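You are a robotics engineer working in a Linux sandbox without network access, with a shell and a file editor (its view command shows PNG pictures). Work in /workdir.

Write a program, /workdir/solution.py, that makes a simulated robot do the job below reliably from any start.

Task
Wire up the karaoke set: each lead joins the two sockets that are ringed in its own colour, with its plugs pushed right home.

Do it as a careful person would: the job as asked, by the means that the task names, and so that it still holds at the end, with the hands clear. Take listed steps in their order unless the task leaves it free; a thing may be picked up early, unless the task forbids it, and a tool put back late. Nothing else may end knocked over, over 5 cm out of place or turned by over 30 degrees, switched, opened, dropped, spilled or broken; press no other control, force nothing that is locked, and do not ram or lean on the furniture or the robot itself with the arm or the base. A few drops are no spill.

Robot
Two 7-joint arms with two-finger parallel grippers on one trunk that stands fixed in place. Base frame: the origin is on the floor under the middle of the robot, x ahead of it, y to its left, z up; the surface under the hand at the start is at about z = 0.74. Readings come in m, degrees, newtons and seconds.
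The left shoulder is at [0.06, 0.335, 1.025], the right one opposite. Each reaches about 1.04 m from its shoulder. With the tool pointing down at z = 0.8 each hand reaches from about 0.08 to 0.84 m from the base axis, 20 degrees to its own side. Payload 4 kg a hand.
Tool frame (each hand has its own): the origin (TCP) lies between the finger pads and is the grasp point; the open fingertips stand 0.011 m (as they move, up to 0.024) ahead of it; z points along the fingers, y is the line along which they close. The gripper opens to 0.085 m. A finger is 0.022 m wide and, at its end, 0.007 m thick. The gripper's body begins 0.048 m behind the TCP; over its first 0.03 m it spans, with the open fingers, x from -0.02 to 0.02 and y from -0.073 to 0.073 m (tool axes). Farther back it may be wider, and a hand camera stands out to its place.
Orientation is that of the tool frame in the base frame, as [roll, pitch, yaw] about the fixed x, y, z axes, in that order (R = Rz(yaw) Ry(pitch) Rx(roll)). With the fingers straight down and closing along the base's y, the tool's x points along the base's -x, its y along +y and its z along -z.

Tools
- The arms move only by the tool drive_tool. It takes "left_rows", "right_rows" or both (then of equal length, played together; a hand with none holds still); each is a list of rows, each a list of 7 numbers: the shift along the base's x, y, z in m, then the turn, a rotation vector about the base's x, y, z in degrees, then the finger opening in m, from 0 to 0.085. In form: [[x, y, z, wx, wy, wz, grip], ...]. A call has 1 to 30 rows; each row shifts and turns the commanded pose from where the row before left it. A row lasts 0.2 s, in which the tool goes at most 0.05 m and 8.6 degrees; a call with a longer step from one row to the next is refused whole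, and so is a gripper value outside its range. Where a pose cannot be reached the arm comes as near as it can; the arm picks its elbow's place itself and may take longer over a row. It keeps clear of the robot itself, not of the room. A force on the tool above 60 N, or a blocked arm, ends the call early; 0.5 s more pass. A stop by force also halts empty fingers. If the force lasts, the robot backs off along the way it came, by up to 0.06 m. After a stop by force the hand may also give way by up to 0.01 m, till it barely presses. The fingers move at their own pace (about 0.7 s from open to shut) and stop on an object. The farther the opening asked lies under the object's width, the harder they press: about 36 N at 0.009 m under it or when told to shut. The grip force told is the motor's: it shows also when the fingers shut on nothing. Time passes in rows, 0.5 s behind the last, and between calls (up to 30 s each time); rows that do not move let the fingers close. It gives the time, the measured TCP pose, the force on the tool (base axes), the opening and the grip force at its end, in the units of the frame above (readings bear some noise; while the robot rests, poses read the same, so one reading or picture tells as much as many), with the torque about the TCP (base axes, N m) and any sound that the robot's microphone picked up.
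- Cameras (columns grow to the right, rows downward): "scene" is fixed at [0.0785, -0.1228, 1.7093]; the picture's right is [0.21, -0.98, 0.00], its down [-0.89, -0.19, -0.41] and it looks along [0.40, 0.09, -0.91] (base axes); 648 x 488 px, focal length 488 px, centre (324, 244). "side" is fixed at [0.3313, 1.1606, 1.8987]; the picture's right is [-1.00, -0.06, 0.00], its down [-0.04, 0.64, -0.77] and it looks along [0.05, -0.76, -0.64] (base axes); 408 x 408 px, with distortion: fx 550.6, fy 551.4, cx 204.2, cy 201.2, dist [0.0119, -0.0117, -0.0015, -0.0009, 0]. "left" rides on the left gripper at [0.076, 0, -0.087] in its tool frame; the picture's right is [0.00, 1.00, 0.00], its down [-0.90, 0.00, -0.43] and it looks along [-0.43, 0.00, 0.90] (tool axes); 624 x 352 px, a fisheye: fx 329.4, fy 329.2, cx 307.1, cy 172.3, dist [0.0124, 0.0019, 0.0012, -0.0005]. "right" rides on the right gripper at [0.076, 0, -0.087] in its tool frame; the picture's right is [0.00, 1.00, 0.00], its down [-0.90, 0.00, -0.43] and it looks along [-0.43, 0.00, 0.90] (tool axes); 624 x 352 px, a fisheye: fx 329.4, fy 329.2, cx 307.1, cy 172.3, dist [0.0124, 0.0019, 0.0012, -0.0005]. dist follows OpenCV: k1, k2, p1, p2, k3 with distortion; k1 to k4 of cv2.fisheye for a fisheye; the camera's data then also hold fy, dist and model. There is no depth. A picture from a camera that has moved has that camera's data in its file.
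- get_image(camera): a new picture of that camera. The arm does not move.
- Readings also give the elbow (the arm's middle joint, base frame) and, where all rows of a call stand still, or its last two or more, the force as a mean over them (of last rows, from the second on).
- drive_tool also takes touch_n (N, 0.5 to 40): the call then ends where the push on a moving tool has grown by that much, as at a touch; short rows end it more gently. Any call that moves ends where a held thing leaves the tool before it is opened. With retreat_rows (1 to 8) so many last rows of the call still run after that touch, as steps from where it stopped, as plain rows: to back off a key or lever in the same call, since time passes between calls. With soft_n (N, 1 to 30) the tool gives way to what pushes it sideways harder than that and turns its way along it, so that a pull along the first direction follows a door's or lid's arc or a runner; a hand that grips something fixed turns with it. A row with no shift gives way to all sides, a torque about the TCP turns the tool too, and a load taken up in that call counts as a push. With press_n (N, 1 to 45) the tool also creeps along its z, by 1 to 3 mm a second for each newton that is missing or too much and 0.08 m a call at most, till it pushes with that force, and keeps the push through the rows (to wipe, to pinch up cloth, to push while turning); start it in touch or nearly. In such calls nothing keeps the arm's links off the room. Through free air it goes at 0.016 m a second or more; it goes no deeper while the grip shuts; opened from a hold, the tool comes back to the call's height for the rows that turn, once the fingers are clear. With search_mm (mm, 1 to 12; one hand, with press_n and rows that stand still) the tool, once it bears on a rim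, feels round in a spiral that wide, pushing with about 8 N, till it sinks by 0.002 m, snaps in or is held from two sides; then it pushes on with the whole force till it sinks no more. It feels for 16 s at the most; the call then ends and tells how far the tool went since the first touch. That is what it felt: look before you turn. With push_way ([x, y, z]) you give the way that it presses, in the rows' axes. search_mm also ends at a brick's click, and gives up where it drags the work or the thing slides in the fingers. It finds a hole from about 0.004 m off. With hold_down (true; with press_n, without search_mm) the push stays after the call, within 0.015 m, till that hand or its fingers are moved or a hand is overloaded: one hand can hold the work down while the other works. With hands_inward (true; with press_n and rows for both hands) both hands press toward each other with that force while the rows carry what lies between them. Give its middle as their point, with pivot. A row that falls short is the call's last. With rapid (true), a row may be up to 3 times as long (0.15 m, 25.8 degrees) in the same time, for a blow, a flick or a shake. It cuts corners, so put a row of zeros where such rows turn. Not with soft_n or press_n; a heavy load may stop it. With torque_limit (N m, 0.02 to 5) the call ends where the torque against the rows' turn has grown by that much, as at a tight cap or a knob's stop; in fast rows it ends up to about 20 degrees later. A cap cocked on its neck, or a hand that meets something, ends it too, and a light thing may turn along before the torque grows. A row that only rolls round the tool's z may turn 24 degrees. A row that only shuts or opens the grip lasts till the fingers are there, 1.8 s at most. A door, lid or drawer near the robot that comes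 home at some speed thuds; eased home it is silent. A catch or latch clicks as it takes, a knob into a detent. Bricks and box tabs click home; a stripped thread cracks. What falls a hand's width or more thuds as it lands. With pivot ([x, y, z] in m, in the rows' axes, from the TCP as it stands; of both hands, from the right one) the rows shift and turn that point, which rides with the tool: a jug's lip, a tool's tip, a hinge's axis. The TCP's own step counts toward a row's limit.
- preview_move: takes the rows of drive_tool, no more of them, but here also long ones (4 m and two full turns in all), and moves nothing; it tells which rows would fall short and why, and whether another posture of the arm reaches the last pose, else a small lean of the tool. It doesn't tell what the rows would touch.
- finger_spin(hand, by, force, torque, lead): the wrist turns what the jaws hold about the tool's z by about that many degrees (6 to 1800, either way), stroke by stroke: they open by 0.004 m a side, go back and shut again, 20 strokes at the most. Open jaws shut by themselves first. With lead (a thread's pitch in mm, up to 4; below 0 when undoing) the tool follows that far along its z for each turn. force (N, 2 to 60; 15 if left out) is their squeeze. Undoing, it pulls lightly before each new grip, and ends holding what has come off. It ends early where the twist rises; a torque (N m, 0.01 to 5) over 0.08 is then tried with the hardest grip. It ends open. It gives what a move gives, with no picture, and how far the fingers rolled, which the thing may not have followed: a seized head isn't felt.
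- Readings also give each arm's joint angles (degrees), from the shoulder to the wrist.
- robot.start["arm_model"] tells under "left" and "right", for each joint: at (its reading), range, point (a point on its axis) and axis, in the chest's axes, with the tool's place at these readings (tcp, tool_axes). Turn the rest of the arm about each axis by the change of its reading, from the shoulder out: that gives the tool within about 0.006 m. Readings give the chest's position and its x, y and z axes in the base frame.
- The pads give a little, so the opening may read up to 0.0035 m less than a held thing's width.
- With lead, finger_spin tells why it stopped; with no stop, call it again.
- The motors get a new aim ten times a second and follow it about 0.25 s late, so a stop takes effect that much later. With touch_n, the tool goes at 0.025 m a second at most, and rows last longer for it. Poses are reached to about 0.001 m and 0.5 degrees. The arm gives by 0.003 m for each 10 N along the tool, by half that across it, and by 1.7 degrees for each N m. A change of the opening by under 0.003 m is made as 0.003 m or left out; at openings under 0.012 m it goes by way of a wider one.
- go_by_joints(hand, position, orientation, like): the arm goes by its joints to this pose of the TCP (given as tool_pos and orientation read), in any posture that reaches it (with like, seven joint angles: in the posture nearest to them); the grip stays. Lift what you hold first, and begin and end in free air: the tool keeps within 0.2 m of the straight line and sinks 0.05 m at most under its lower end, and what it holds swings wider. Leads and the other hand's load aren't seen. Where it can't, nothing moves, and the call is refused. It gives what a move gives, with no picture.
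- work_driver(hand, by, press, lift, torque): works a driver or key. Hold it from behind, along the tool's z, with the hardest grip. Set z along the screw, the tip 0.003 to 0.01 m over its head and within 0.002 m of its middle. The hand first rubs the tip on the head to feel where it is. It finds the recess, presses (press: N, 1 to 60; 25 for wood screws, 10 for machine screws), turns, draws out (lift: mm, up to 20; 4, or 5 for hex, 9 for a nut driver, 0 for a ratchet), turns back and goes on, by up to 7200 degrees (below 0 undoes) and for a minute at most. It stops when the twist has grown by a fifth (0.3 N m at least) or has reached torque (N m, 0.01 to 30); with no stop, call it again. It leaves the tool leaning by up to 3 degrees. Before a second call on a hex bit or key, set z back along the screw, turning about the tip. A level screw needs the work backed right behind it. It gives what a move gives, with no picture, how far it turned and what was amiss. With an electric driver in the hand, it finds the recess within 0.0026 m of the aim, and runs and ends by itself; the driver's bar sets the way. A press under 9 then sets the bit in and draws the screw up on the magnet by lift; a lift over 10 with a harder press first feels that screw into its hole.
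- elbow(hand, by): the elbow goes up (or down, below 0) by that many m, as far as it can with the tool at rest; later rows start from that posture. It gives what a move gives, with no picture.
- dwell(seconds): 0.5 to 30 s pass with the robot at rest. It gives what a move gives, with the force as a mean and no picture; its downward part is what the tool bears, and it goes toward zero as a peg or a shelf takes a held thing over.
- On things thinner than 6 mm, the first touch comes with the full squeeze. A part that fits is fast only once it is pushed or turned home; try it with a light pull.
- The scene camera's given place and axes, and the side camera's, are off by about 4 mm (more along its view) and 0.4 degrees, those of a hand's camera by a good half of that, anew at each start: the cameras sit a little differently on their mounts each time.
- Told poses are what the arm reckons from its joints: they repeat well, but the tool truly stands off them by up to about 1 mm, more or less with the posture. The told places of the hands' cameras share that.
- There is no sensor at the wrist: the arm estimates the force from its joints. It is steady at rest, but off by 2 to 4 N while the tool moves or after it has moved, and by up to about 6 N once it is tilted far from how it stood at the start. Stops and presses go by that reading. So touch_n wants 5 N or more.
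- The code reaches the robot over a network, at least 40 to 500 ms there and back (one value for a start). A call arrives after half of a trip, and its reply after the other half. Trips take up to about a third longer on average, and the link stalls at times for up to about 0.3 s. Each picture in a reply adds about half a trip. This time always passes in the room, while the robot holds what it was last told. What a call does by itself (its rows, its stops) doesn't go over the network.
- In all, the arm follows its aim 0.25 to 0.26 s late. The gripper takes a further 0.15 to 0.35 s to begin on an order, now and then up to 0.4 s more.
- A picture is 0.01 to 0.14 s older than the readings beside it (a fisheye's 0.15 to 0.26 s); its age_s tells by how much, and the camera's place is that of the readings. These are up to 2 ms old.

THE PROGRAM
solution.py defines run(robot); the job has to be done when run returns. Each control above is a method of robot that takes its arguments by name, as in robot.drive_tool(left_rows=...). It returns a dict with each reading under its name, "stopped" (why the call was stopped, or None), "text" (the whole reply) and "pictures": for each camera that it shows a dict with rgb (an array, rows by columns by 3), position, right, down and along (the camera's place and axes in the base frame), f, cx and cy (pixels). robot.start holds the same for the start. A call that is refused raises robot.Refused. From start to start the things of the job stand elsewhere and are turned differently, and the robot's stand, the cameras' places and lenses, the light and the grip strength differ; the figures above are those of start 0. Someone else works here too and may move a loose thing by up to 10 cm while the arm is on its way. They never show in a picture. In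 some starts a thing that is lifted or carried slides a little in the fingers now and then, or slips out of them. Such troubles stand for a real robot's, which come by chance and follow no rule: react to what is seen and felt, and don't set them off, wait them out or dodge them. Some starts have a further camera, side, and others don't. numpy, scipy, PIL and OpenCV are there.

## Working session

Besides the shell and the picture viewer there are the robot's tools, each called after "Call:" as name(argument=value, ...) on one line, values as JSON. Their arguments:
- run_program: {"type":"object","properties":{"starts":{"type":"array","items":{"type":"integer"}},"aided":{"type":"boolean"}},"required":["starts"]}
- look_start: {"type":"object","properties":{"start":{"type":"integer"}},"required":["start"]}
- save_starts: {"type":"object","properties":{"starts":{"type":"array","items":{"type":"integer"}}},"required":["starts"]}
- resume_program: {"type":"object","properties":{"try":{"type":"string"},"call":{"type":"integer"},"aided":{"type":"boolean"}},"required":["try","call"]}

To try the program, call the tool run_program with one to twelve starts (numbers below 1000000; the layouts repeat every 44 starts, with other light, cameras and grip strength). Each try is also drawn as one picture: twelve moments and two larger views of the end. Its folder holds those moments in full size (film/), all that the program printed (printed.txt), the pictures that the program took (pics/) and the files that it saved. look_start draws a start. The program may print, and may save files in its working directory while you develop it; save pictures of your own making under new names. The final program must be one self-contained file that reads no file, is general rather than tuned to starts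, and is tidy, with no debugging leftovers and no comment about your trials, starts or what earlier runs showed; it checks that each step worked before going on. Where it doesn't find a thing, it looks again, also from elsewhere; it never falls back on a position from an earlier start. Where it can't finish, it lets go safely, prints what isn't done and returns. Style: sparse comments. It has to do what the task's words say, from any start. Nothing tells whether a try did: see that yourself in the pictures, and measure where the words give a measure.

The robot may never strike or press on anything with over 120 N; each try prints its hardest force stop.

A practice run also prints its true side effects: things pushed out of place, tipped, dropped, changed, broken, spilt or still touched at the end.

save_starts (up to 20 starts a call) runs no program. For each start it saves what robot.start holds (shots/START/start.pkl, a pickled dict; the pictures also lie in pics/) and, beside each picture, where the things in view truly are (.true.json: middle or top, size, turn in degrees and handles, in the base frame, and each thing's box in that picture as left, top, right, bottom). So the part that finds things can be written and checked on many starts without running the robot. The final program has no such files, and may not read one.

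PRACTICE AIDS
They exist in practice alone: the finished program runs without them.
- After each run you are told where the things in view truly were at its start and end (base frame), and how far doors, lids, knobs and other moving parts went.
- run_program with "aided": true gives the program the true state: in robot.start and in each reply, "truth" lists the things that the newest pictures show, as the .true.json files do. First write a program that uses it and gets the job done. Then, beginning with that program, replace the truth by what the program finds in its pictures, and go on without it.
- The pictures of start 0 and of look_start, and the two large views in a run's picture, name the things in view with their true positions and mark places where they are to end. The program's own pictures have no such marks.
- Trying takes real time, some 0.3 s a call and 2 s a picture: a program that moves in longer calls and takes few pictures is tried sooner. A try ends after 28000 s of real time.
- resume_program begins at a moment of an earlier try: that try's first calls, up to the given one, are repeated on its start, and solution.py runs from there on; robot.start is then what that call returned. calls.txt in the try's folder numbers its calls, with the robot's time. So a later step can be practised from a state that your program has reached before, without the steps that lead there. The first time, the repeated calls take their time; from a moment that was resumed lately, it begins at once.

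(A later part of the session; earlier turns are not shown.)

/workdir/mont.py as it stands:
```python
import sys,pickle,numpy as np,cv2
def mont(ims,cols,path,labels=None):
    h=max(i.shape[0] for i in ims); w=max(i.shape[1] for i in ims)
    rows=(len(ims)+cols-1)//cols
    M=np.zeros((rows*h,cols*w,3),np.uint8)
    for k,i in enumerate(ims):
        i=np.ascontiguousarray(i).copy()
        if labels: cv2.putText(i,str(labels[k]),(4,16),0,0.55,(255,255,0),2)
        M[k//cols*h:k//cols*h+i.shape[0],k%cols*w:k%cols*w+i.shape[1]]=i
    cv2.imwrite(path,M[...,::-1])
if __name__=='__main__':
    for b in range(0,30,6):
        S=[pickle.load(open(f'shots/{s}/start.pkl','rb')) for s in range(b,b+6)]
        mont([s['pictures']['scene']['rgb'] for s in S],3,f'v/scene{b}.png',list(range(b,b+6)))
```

View /workdir/v/scene0.png

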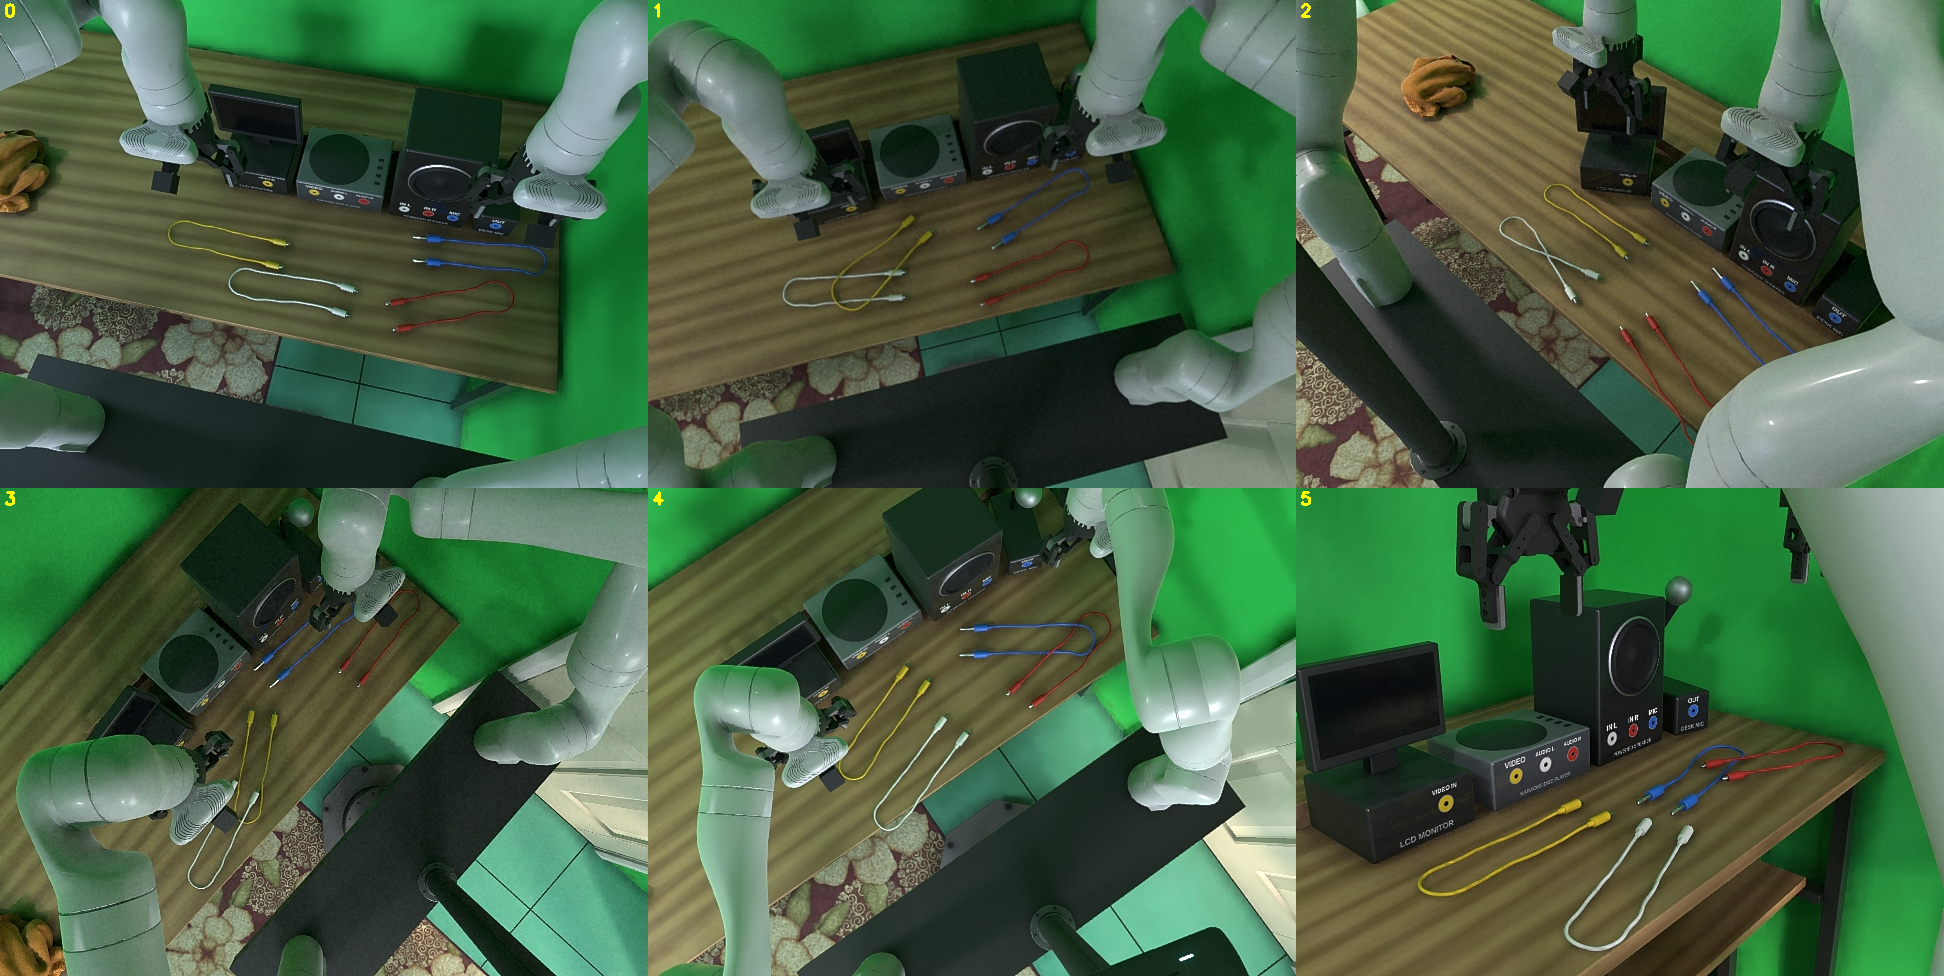

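View /workdir/v/scene6.png

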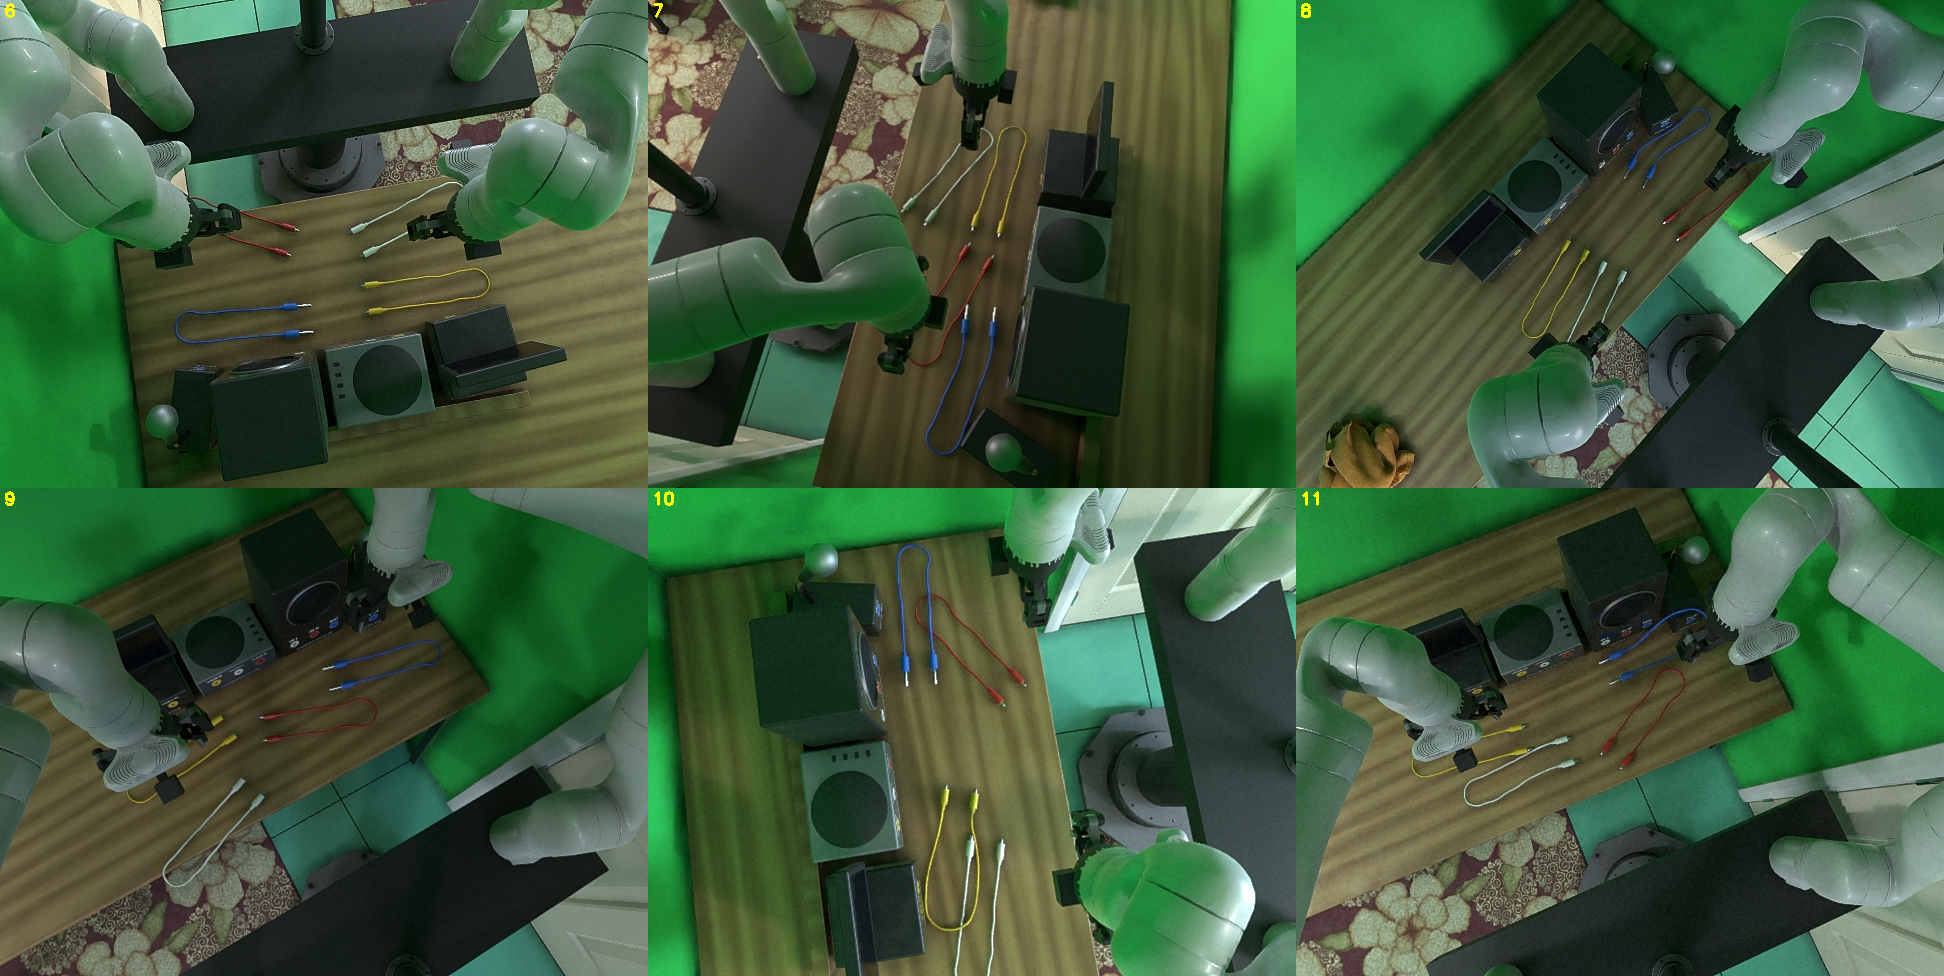

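View /workdir/v/scene24.png

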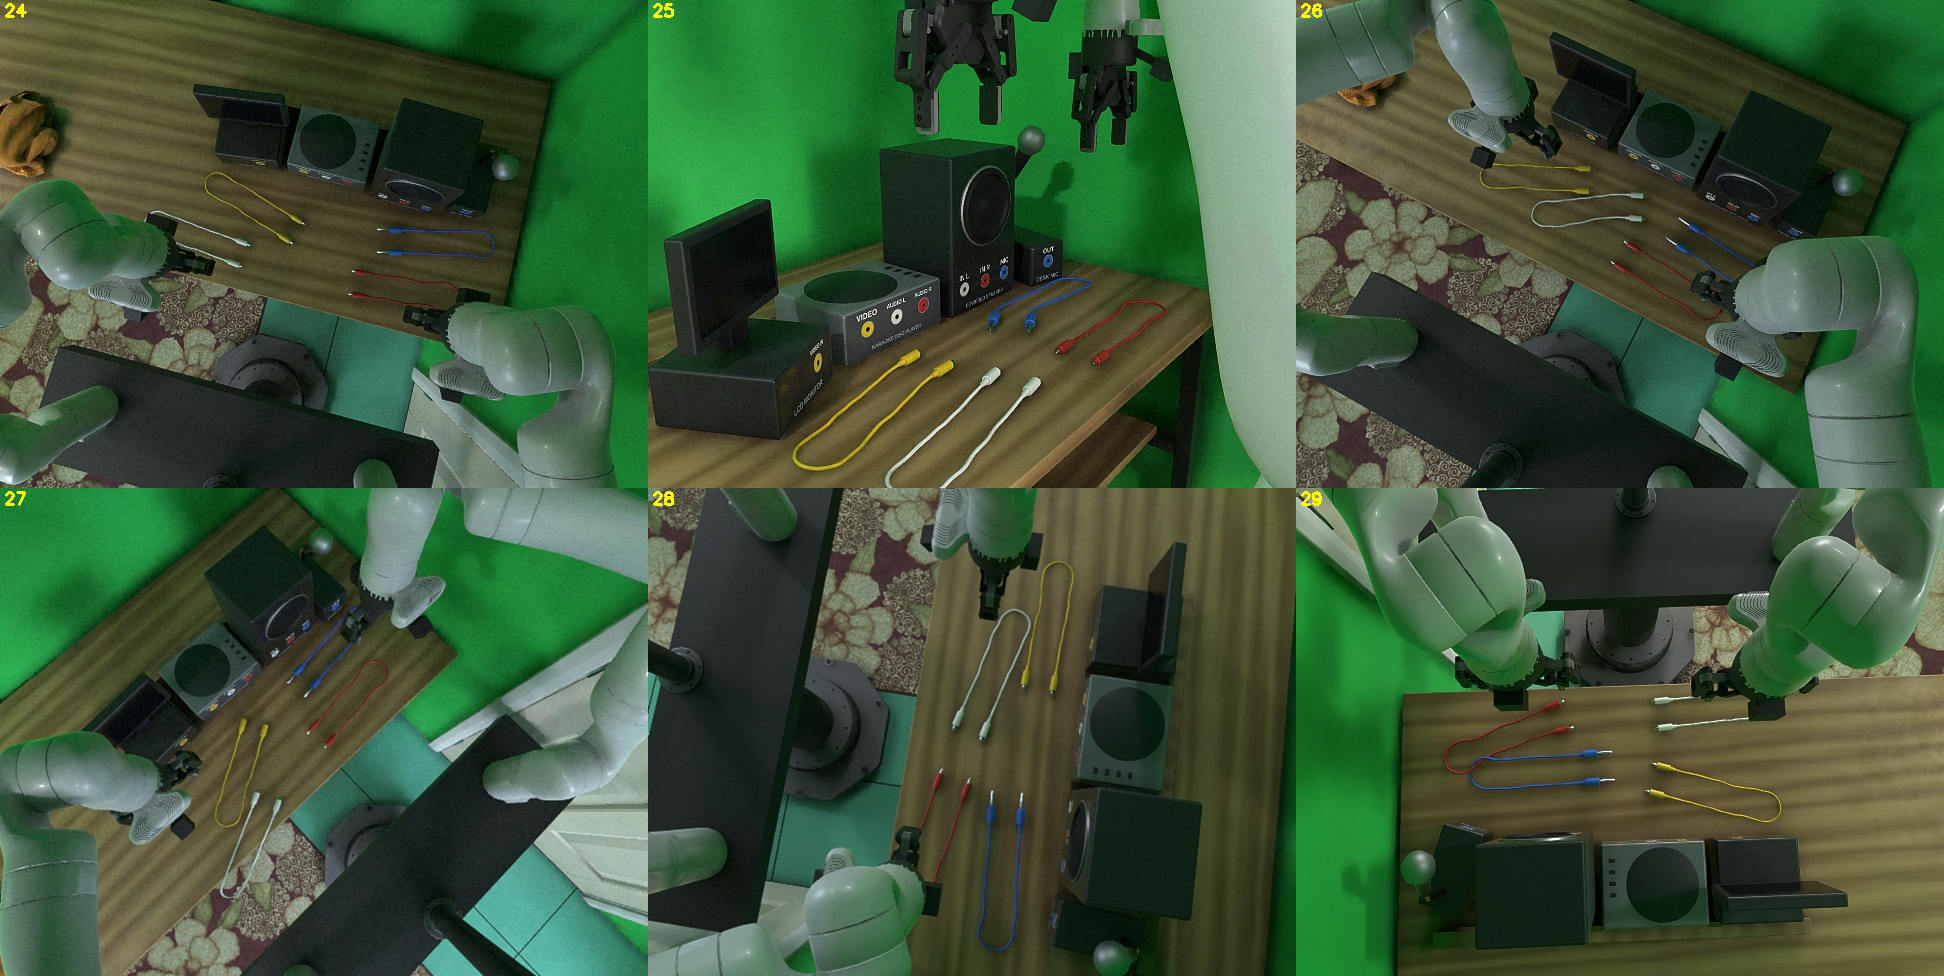

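```bash
cd /workdir; python3 - <<'E'
import json,pickle,glob,numpy as np
from mont import mont
for s in range(30):
    d=pickle.load(open(f'/workdir/shots/{s}/start.pkl','rb'))
    T={}
    for f in glob.glob(f'/workdir/shots/{s}/pics/*.true.json'):
        for t in json.load(open(f))['things']:
            T[(t['name'],tuple(t.get('centre',t.get('top',[]))))]=t
    print(s,' '.join(f"{k[0][0]}({k[1][0]:.2f},{k[1][1]:.2f},{t.get('yaw'):.0f})" for k,t in sorted(T.items()) if 'plug' in k[0]), set(k[0] for k in T)-{'yellow lead','yellow plug','red lead','red plug','blue lead','blue plug','white lead','white plug','desk microphone','disc player','powered speaker','small screen'} or '')
S=[pickle.load(open(f'shots/{s}/start.pkl','rb')) for s in range(0,30,5)]
mont([s['pictures'][c]['rgb'] for s in S for c in ('right','left')],3,'v/hands.png')
E
```

```text
0 b(0.52,-0.26,7) b(0.57,-0.26,7) r(0.36,-0.23,23) r(0.41,-0.21,23) w(0.37,-0.10,-7) w(0.42,-0.11,-7) y(0.44,0.06,-2) y(0.49,0.06,-2) 
1 b(0.41,-0.14,21) b(0.46,-0.12,21) r(0.28,-0.08,8) r(0.34,-0.07,8) w(0.34,0.11,-10) w(0.39,0.10,-10) y(0.46,0.02,33) y(0.50,0.05,33) 
2 b(0.46,-0.13,-13) b(0.51,-0.14,-13) r(0.29,-0.08,-17) r(0.35,-0.10,-17) w(0.29,0.05,164) w(0.34,0.06,-164) y(0.42,0.05,-6) y(0.47,0.05,2) 
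3 b(0.53,-0.10,-5) b(0.58,-0.11,-5) r(0.38,-0.23,6) r(0.44,-0.23,6) w(0.38,0.14,16) w(0.44,0.16,16) y(0.47,-0.02,33) y(0.52,0.01,33) 
4 b(0.49,-0.19,-32) b(0.53,-0.23,-30) r(0.33,-0.24,2) r(0.38,-0.22,8) w(0.35,-0.07,19) w(0.41,-0.05,19) y(0.49,-0.07,21) y(0.54,-0.04,21) 
5 b(0.53,-0.08,5) b(0.58,-0.08,5) r(0.53,-0.21,-20) r(0.58,-0.23,-20) w(0.48,-0.01,19) w(0.53,0.00,19) y(0.58,0.02,-2) y(0.64,0.02,-2) 
6 b(0.52,-0.14,-5) b(0.57,-0.14,-5) r(0.35,-0.12,-27) r(0.40,-0.15,-27) w(0.38,0.02,17) w(0.43,0.03,17) y(0.50,0.03,-2) y(0.56,0.02,-2) 
7 b(0.56,-0.15,6) b(0.62,-0.14,6) r(0.53,-0.01,-19) r(0.58,-0.03,-19) w(0.40,0.07,-28) w(0.45,0.05,-21) y(0.54,0.06,-6) y(0.60,0.06,-2) 
8 b(0.61,-0.26,16) b(0.66,-0.25,16) r(0.44,-0.21,-9) r(0.49,-0.22,-9) w(0.48,-0.02,18) w(0.54,-0.01,18) y(0.59,0.00,15) y(0.64,0.02,15) 
9 b(0.53,-0.20,-12) b(0.58,-0.21,-12) r(0.49,0.00,-19) r(0.55,-0.01,-19) w(0.39,0.09,22) w(0.44,0.11,22) y(0.54,0.09,9) y(0.59,0.09,9) 
10 b(0.61,-0.28,-3) b(0.66,-0.28,-5) r(0.45,-0.23,35) r(0.50,-0.20,35) w(0.54,0.08,-15) w(0.59,0.07,-15) y(0.57,-0.02,-17) y(0.62,-0.03,-17) 
11 b(0.57,-0.15,4) b(0.63,-0.15,4) r(0.39,-0.09,30) r(0.44,-0.06,30) w(0.44,0.04,-7) w(0.49,0.03,-7) y(0.50,0.12,-9) y(0.56,0.11,-9) 
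12 b(0.57,-0.14,17) b(0.62,-0.12,17) r(0.48,-0.24,27) r(0.53,-0.22,27) w(0.50,-0.01,3) w(0.55,-0.01,2) y(0.52,0.05,32) y(0.57,0.08,29) 
13 b(0.43,-0.07,11) b(0.49,-0.06,11) r(0.33,-0.11,10) r(0.39,-0.10,10) w(0.34,-0.01,11) w(0.39,0.00,11) y(0.45,0.07,-4) y(0.50,0.06,-4) 
14 b(0.46,-0.19,-6) b(0.51,-0.20,-6) r(0.38,-0.28,-25) r(0.43,-0.31,-25) w(0.34,-0.14,35) w(0.39,-0.10,36) y(0.52,-0.06,25) y(0.57,-0.03,25) 
15 b(0.49,-0.12,1) b(0.55,-0.12,1) r(0.43,-0.21,-31) r(0.47,-0.24,-31) w(0.40,0.01,-12) w(0.45,-0.01,-12) y(0.51,0.01,-40) y(0.55,-0.02,-40) 
16 b(0.56,-0.21,20) b(0.61,-0.19,20) r(0.46,-0.15,2) r(0.51,-0.15,2) w(0.45,-0.09,24) w(0.50,-0.07,24) y(0.57,-0.04,-33) y(0.62,-0.07,-33) 
17 b(0.57,-0.04,-14) b(0.62,-0.06,-14) r(0.41,-0.12,1) r(0.47,-0.12,1) w(0.39,-0.01,13) w(0.44,-0.00,13) y(0.48,0.09,6) y(0.53,0.10,6) 
18 b(0.61,-0.23,7) b(0.66,-0.23,7) r(0.45,-0.23,-3) r(0.50,-0.23,-3) w(0.46,-0.10,15) w(0.52,-0.09,15) y(0.56,-0.04,18) y(0.62,-0.02,18) 
19 b(0.54,-0.16,14) b(0.59,-0.15,14) r(0.41,-0.25,1) r(0.47,-0.25,1) w(0.42,-0.15,-6) w(0.47,-0.16,-6) y(0.50,-0.06,-6) y(0.55,-0.06,-6) 
20 b(0.55,-0.12,-27) b(0.60,-0.14,-28) r(0.50,-0.02,10) r(0.56,-0.01,10) w(0.39,0.10,-11) w(0.44,0.09,-10) y(0.53,0.10,22) y(0.57,0.12,26) 
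21 b(0.58,-0.31,21) b(0.61,-0.28,30) r(0.41,-0.17,29) r(0.46,-0.14,29) w(0.43,-0.07,38) w(0.47,-0.04,38) y(0.54,-0.05,2) y(0.59,-0.04,2) 
22 b(0.50,-0.23,23) b(0.55,-0.21,23) r(0.46,-0.06,-28) r(0.51,-0.08,-28) w(0.33,-0.03,10) w(0.39,-0.02,10) y(0.47,0.02,28) y(0.52,0.05,28) 
23 b(0.53,-0.14,38) b(0.57,-0.11,38) r(0.40,-0.12,24) r(0.45,-0.10,24) w(0.39,0.12,15) w(0.44,0.14,15) y(0.56,0.15,6) y(0.61,0.15,6) 
24 b(0.58,-0.24,13) b(0.63,-0.23,13) r(0.46,-0.19,6) r(0.52,-0.19,6) w(0.46,0.11,-5) w(0.51,0.11,-5) y(0.55,0.01,-17) y(0.60,-0.01,-17) 
25 b(0.55,-0.16,29) b(0.59,-0.14,29) r(0.41,-0.13,1) r(0.47,-0.13,1) w(0.44,-0.01,10) w(0.49,0.00,10) y(0.55,0.03,4) y(0.61,0.03,4) 
26 b(0.53,-0.12,-7) b(0.58,-0.13,-7) r(0.42,-0.03,-5) r(0.48,-0.04,-5) w(0.54,-0.01,22) w(0.59,0.01,22) y(0.54,0.13,24) y(0.59,0.15,24) 
27 b(0.54,-0.16,7) b(0.60,-0.15,7) r(0.41,-0.10,6) r(0.47,-0.09,6) w(0.39,0.10,28) w(0.44,0.13,29) y(0.54,0.00,31) y(0.59,0.03,31) 
28 b(0.57,-0.17,4) b(0.63,-0.16,4) r(0.47,-0.13,-10) r(0.52,-0.14,-10) w(0.49,-0.01,-14) w(0.54,-0.03,-14) y(0.60,0.09,-2) y(0.66,0.08,-2) 
29 b(0.49,-0.10,3) b(0.54,-0.10,3) r(0.39,-0.18,21) r(0.44,-0.17,12) w(0.39,0.04,5) w(0.44,0.04,5) y(0.52,0.03,-17) y(0.57,0.02,-17) 
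```

View /workdir/v/hands.png

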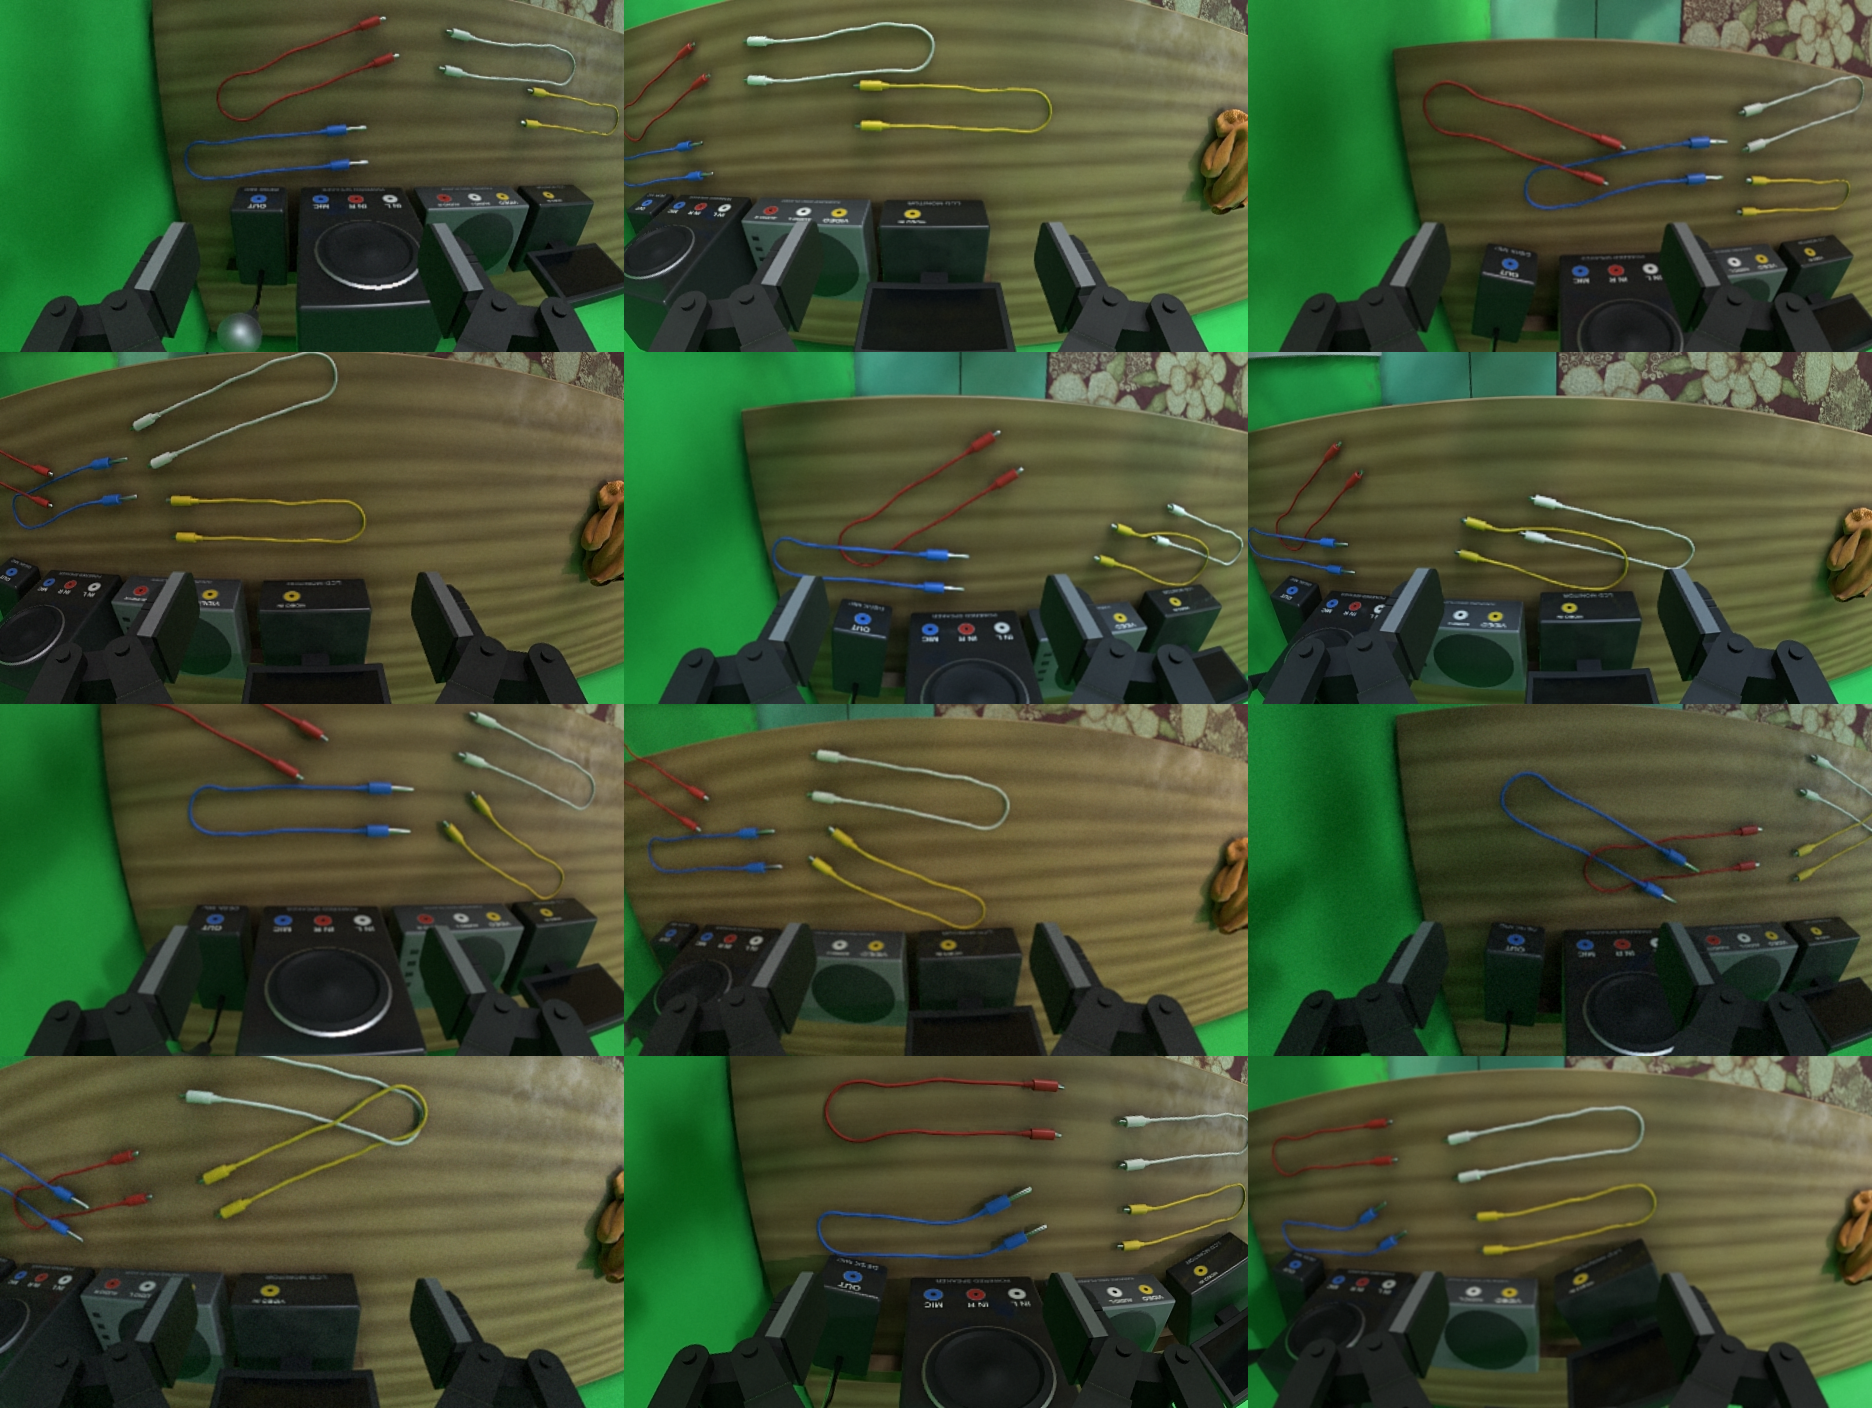

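```bash
cd /workdir; cat > lib.py <<'E'
import numpy as np, cv2, pickle
from scipy.spatial.transform import Rotation as Rot
from scipy.optimize import least_squares
UP=np.array([0,0,1.])
def unit(v):
    v=np.asarray(v,float); return v/np.linalg.norm(v)
def rpy(o): return Rot.from_euler('xyz',o,degrees=True).as_matrix()
def to_rpy(R): return Rot.from_matrix(R).as_euler('xyz',degrees=True)
def rv(v): return Rot.from_rotvec(v).as_matrix()
def hand_R(heading,tilt,front=True):
    """fingers lean toward heading by tilt; camera on the heading side if front"""
    h=np.radians(heading);t=np.radians(tilt)
    a=np.array([np.cos(h),np.sin(h),0])
    z=a*np.sin(t)-UP*np.cos(t); x=a*np.cos(t)+UP*np.sin(t)
    if not front: x=-x
    return np.column_stack([x,np.cross(z,x),z])
class Kin:
    def __init__(s,m,chest):
        s.at=np.array(m['at']);s.rng=np.array(m['range']);s.p=np.array(m['point'])+chest
        s.a=np.array([unit(a) for a in m['axis']]);s.tcp=np.array(m['tcp'])+chest
        s.R0=Rot.from_matrix(np.array(m['tool_axes']).T).as_matrix()
    def fk(s,q):
        R=np.eye(3);t=np.zeros(3);P=[];A=[]
        for i in range(7):
            P.append(R@s.p[i]+t);A.append(R@s.a[i])
            Ri=rv(s.a[i]*np.radians(q[i]-s.at[i]))
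            t=t+R@(s.p[i]-Ri@s.p[i]);R=R@Ri
        return R@s.tcp+t,R@s.R0,np.array(P),np.array(A)
    def ik(s,p,R,q0,n=60):
        q=np.array(q0,float)
        for _ in range(n):
            pp,RR,P,A=s.fk(q)
            e=np.r_[p-pp,0.3*Rot.from_matrix(R@RR.T).as_rotvec()]
            if np.linalg.norm(e)<1e-4: break
            J=np.vstack([np.cross(A,pp-P).T,0.3*A.T])
            d=np.degrees(J.T@np.linalg.solve(J@J.T+1e-4*np.eye(6),e))
            d*=min(1,15/np.abs(d).max())
            q=np.clip(q+d,s.rng[:,0],s.rng[:,1])
        return q,np.linalg.norm(e)
def project(c,P):
    P=np.asarray(P,float); d=P-c['position']
    x,y,z=d@c['right'],d@c['down'],d@c['along']
    fy=c.get('fy',c['f'])
    if c.get('model')=='fisheye':
        r=np.hypot(x,y)+1e-12;th=np.arctan2(r,z);k=c['dist'];t2=th*th
        s=th*(1+t2*(k[0]+t2*(k[1]+t2*(k[2]+t2*k[3]))))/r
        u,v=x*s,y*s
    else:
        u,v=x/z,y/z
        if 'dist' in c:
            k1,k2,p1,p2,k3=c['dist'];r2=u*u+v*v;g=1+r2*(k1+r2*(k2+r2*k3))
            u,v=u*g+2*p1*u*v+p2*(r2+2*u*u),v*g+p1*(r2+2*v*v)+2*p2*u*v
    return np.stack([c['cx']+c['f']*u,c['cy']+fy*v],-1)
def rays(c,uv):
    uv=np.asarray(uv,float);u=(uv[...,0]-c['cx'])/c['f'];v=(uv[...,1]-c['cy'])/c.get('fy',c['f'])
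    if c.get('model')=='fisheye':
        r=np.hypot(u,v)+1e-12;th=r.copy();k=c['dist']
        for _ in range(6):
            t2=th*th;th=r/(1+t2*(k[0]+t2*(k[1]+t2*(k[2]+t2*k[3]))))
        x,y,z=u/r*np.sin(th),v/r*np.sin(th),np.cos(th)
    else: x,y,z=u,v,np.ones_like(u)
    d=x[...,None]*c['right']+y[...,None]*c['down']+z[...,None]*c['along']
    return d/np.linalg.norm(d,axis=-1,keepdims=True)
def tri(obs):
    A=np.zeros((3,3));b=np.zeros(3)
    for c,uv in obs:
        d=rays(c,np.array(uv,float));M=np.eye(3)-np.outer(d,d);A+=M;b+=M@c['position']
    return np.linalg.solve(A,b)
def plane_view(c,o,ex,ey,w,h,res):
    g=np.asarray(o)+((np.arange(w)-(w-1)/2)*res)[None,:,None]*np.asarray(ex)+((np.arange(h)-(h-1)/2)*res)[:,None,None]*np.asarray(ey)
    m=project(c,g).astype(np.float32)
    return cv2.remap(c['rgb'],m[...,0],m[...,1],cv2.INTER_CUBIC)
E
python3 - <<'E'
from lib import *
np.set_printoptions(precision=3,suppress=True,linewidth=160)
d=pickle.load(open('shots/0/start.pkl','rb'))
for h,sg in(('left',1),('right',-1)):
    K=Kin(d['arm_model'][h],np.array(d['chest position']))
    def path(q,p,R):
        p0,R0,_,_=K.fk(q);w=Rot.from_matrix(R@R0.T).as_rotvec()
        for t in np.linspace(0,1,15)[1:]:
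            q,e=K.ik(p0+(p-p0)*t,rv(w*t)@R0,q)
        return q,e
    q=K.at.copy()
    for hd in (180,180-sg*-60,180+sg*120): pass
    q[6]-=180
    for p,hd in [((0.45,0.05*sg-0.05,0.765),-90*sg),((0.3,0.05*sg-0.05,0.765),-130*sg),((0.3,0.05*sg-0.05,0.765),-50*sg),((0.65,0.05*sg-0.05,0.765),-130*sg),((0.65,0.05*sg-0.05,0.765),-50*sg),((0.6,-0.05+0.2*sg,0.80),0),((0.7,-0.1-0.05*sg,0.80),0),((0.52,-0.1-0.05*sg,0.80),0),((0.7,-0.1+0.33*sg,0.80),0)]:
        qq,e=path(q,np.array(p),hand_R(hd,45))
        print(h,p,hd,qq.round(0),round(e,4),'elbow',K.fk(qq)[2][3],'wrist',K.fk(qq)[2][5])
# walls from several scene pictures
from mont import mont
S=[pickle.load(open(f'shots/{s}/start.pkl','rb')) for s in (0,2,5,8)]
mont([cv2.resize(s['pictures']['side']['rgb'],None,fx=1.2,fy=1.2) for s in S],4,'v/side.png')
for s in S: print(s['pictures']['side']['position'])
E
```

```text
left (0.45, 0.0, 0.765) -90 [-19.  69. -54. 113.  44.   6.  41.] 0.0 elbow [0.428 0.463 1.181] wrist [0.45  0.219 0.984]
left (0.3, 0.0, 0.765) -130 [-15.  75. -62. 112.  31.  33.  78.] 0.0 elbow [0.45  0.441 1.14 ] wrist [0.441 0.168 0.984]
left (0.3, 0.0, 0.765) -50 [ 81.  60.  32. 145.  10. -76. -32.] 0.1069 elbow [ 0.121 -0.03   1.233] wrist [0.189 0.126 0.969]
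left (0.65, 0.0, 0.765) -130 [ 22.  97. -71.   2.  32. 117. 122.] 0.1967 elbow [0.452 0.183 0.977] wrist [0.736 0.055 0.94 ]
left (0.65, 0.0, 0.765) -50 [ 13.  56. -11. 100.  48. -20. -17.] 0.0 elbow [0.399 0.259 1.264] wrist [0.509 0.168 0.984]
left (0.6, 0.15000000000000002, 0.8) 0 [  24.   45.   -8.  122.  137.   37. -161.] 0.0001 elbow [0.334 0.216 1.323] wrist [0.381 0.15  1.019]
left (0.7, -0.15000000000000002, 0.8) 0 [ 47.  65.  -3.  60.  63.  39. -94.] 0.0 elbow [0.323 0.053 1.2  ] wrist [ 0.481 -0.15   1.019]
left (0.52, -0.15000000000000002, 0.8) 0 [  62.   55.   -3.   87.   76.   43. -124.] 0.0 elbow [0.228 0.03  1.266] wrist [ 0.301 -0.15   1.019]
left (0.7, 0.23, 0.8) 0 [ 45.  58.  49. 111.  41. -30. -75.] 0.0 elbow [0.32  0.083 1.245] wrist [0.481 0.23  1.019]
right (0.45, -0.1, 0.765) 90 [136. -87. 104. 119.  75.  34.  28.] 0.0001 elbow [ 0.369 -0.615  1.054] wrist [ 0.45  -0.319  0.984]
right (0.3, -0.1, 0.765) 130 [142. -98.  93. 120.  63.  63.  57.] 0.0 elbow [ 0.396 -0.578  0.97 ] wrist [ 0.441 -0.268  0.984]
right (0.3, -0.1, 0.765) 50 [ 175.  -88.  143.  145.    1. -114.   61.] 0.2891 elbow [ 0.481 -0.35   1.04 ] wrist [ 0.238 -0.215  0.893]
right (0.65, -0.1, 0.765) 130 [175. -94.  89.  12.  51. 107. 115.] 0.0486 elbow [ 0.48  -0.355  1.   ] wrist [ 0.792 -0.319  0.984]
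right (0.65, -0.1, 0.765) 50 [151. -72. 123. 106. 129.  17. -62.] 0.0 elbow [ 0.416 -0.509  1.162] wrist [ 0.51  -0.268  0.984]
right (0.6, -0.25, 0.8) 0 [ 160.  -54.  136.  130.  143.   54. -136.] 0.0 elbow [ 0.383 -0.432  1.275] wrist [ 0.381 -0.25   1.019]
right (0.7, -0.05, 0.8) 0 [ 175.  -77.  110.   96.  126.   74. -103.] 0.0099 elbow [ 0.469 -0.352  1.123] wrist [ 0.485 -0.055  1.019]
right (0.52, -0.05, 0.8) 0 [ 175.  -89.   95.  124.  130.  111. -120.] 0.0687 elbow [ 0.48  -0.354  1.038] wrist [ 0.328 -0.08   1.019]
right (0.7, -0.43000000000000005, 0.8) 0 [ 131.  -62.  127.  111.  140.   33. -100.] 0.0001 elbow [ 0.314 -0.601  1.224] wrist [ 0.481 -0.43   1.019]
[0.331 1.161 1.899]
[0.452 0.555 1.478]
[0.685 0.54  1.475]
[0.7   0.502 1.477]
```

View /workdir/v/side.png

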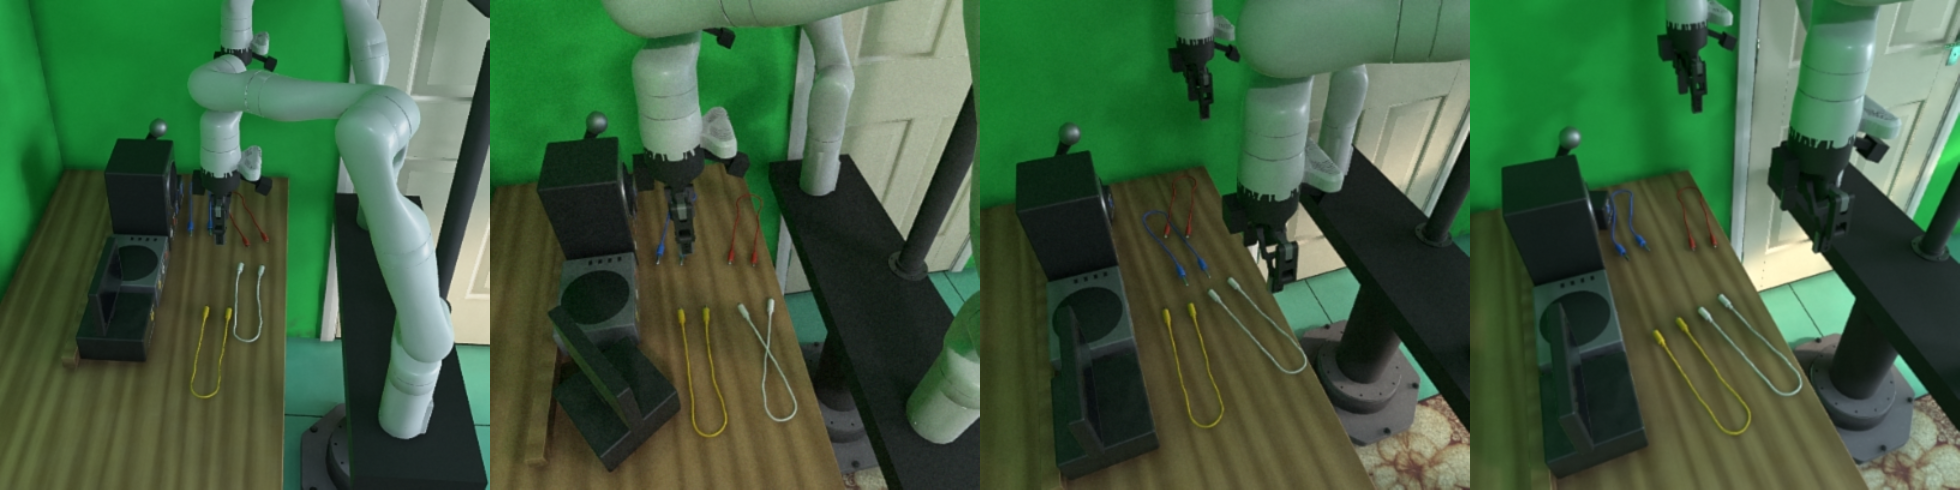

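```bash
cd /workdir; cat > exlib.py <<'E'
np.set_printoptions(precision=4,suppress=True,linewidth=170)
class Bot:
    def __init__(s,robot):
        s.r=robot;s.last=robot.start;s.log=[];s.grip={h:min(0.085,s.last[h+'_grip_width']) for h in('left','right')}
    def pose(s,h): return np.array(s.last[h+'_tool_pos']),rpy(s.last[h+'_orientation'])
    def show(s,tag,h):
        L=s.last
        print(tag,h[0],'t',L['clock'],L[h+'_tool_pos'],L[h+'_orientation'],'F',L[h+'_ft_force'],'g',L[h+'_grip_width'],L[h+'_grip_force'],'q',L[h+'_joint angles'],'stop',L['stopped'],[k for k in L if k not in s.r.start],list(L.get('pictures',{})))
    def call(s,name,**kw):
        o=getattr(s.r,name)(**kw); s.last={**s.last,**o,'pictures':o.get('pictures',{})}; return o
    def move(s,h,p=None,R=None,grip=None,v=0.04,w=8,tag='mv',**kw):
        p0,R0=s.pose(h);p=p0 if p is None else np.array(p);R=R0 if R is None else R
        if grip is not None:s.grip[h]=grip
        d=p-p0;r=Rot.from_matrix(R@R0.T).as_rotvec(degrees=True)
        n=int(max(1,np.ceil(np.linalg.norm(d)/v),np.ceil(np.linalg.norm(r)/w)))
        rows=[[*map(float,d/n),*map(float,r/n),s.grip[h]]]*n
        for i in range(0,n,30):
            o=s.call('drive_tool',**{h+'_rows':rows[i:i+30]},**kw)
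            if o['stopped']:break
        s.show(tag,h);return o
    def roll(s,h,deg):
        z=s.pose(h)[1][:,2];n=int(np.ceil(abs(deg)/20))
        s.call('drive_tool',**{h+'_rows':[[0,0,0,*map(float,z*deg/n),s.grip[h]]]*n});s.show('roll',h)
    def pic(s,cam,tag):
        o=s.r.get_image(camera=cam);c=o['pictures'][cam]
        s.log.append((tag,cam,c,{k:v for k,v in s.last.items() if k not in('pictures','arm_model')},o.get('truth')));pickle.dump(s.log,open('log.pkl','wb'));return c
E
cat > e1.py <<'E'
def run(robot):
    b=Bot(robot)
    b.roll('left',-180);print(b.last['text'])
    b.roll('right',180)
    b.move('right',[0.45,-0.3,1.0],hand_R(0,0))
    b.move('left',[0.45,0.05,0.95],hand_R(-90,45))
    b.pic('left','l0')
    b.move('left',[0.44,0.07,0.82],hand_R(-90,45));b.pic('left','l1')
    b.move('left',[0.44,0.07,0.78],hand_R(-90,45),grip=0.035);b.pic('left','l2')
    b.move('left',[0.45,0.07,0.9],hand_R(-90,45))
    b.move('left',[0.5,0.07,0.85],hand_R(0,45),grip=0.085);b.pic('left','l3')
    b.move('left',[0.52,0.0,0.82],hand_R(0,65));b.pic('left','l4')
    b.move('left',[0.55,-0.05,0.80],hand_R(0,45));b.pic('left','l5')
    b.move('left',[0.50,0.0,0.85],hand_R(0,45),grip=0.013);b.pic('left','l6')
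    b.move('right',[0.47,-0.25,0.85],hand_R(90,45));b.pic('right','r0')
    b.move('right',[0.47,-0.17,0.83],hand_R(90,75));b.pic('right','r1');b.pic('scene','s');b.pic('side','s')
    b.move('right',[0.52,-0.28,0.85],hand_R(90,45))
    b.move('right',[0.52,-0.28,0.785],hand_R(90,45));b.pic('right','r2')
    b.move('right',[0.50,-0.28,0.85],hand_R(90,45))
    b.move('left',[0.5,0.15,0.95],hand_R(-60,30))
    b.move('right',[0.50,-0.28,0.85],hand_R(0,45));b.pic('right','r3')
    b.move('right',[0.52,-0.33,0.82],hand_R(0,65));b.pic('right','r4')
    b.move('right',[0.55,-0.25,0.80],hand_R(0,45));b.pic('right','r5')
    b.move('right',[0.52,-0.08,0.81],hand_R(0,45));b.pic('right','r6')
    print(robot.preview_move(right_rows=[[-0.2,0,0,0,0,0,0.085]])['text'])
E
cat lib.py exlib.py e1.py > solution.py
python3 - <<'E'
from lib import *
d=pickle.load(open('shots/0/start.pkl','rb'));c=d['pictures']['side']
for uv,z in(((310/1.2,340/1.2),0),((290/1.2,178/1.2),.74),((62/1.2,168/1.2),.74)):
    r=rays(c,np.array(uv));print(c['position']+r*(z-c['position'][2])/r[2])
E
```

```text
[ 1.93069227e-01 -5.29194457e-01 -2.22044605e-16]
[ 0.3011415  -0.52494389  0.74      ]
[ 1.01589794 -0.53409413  0.74      ]
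```

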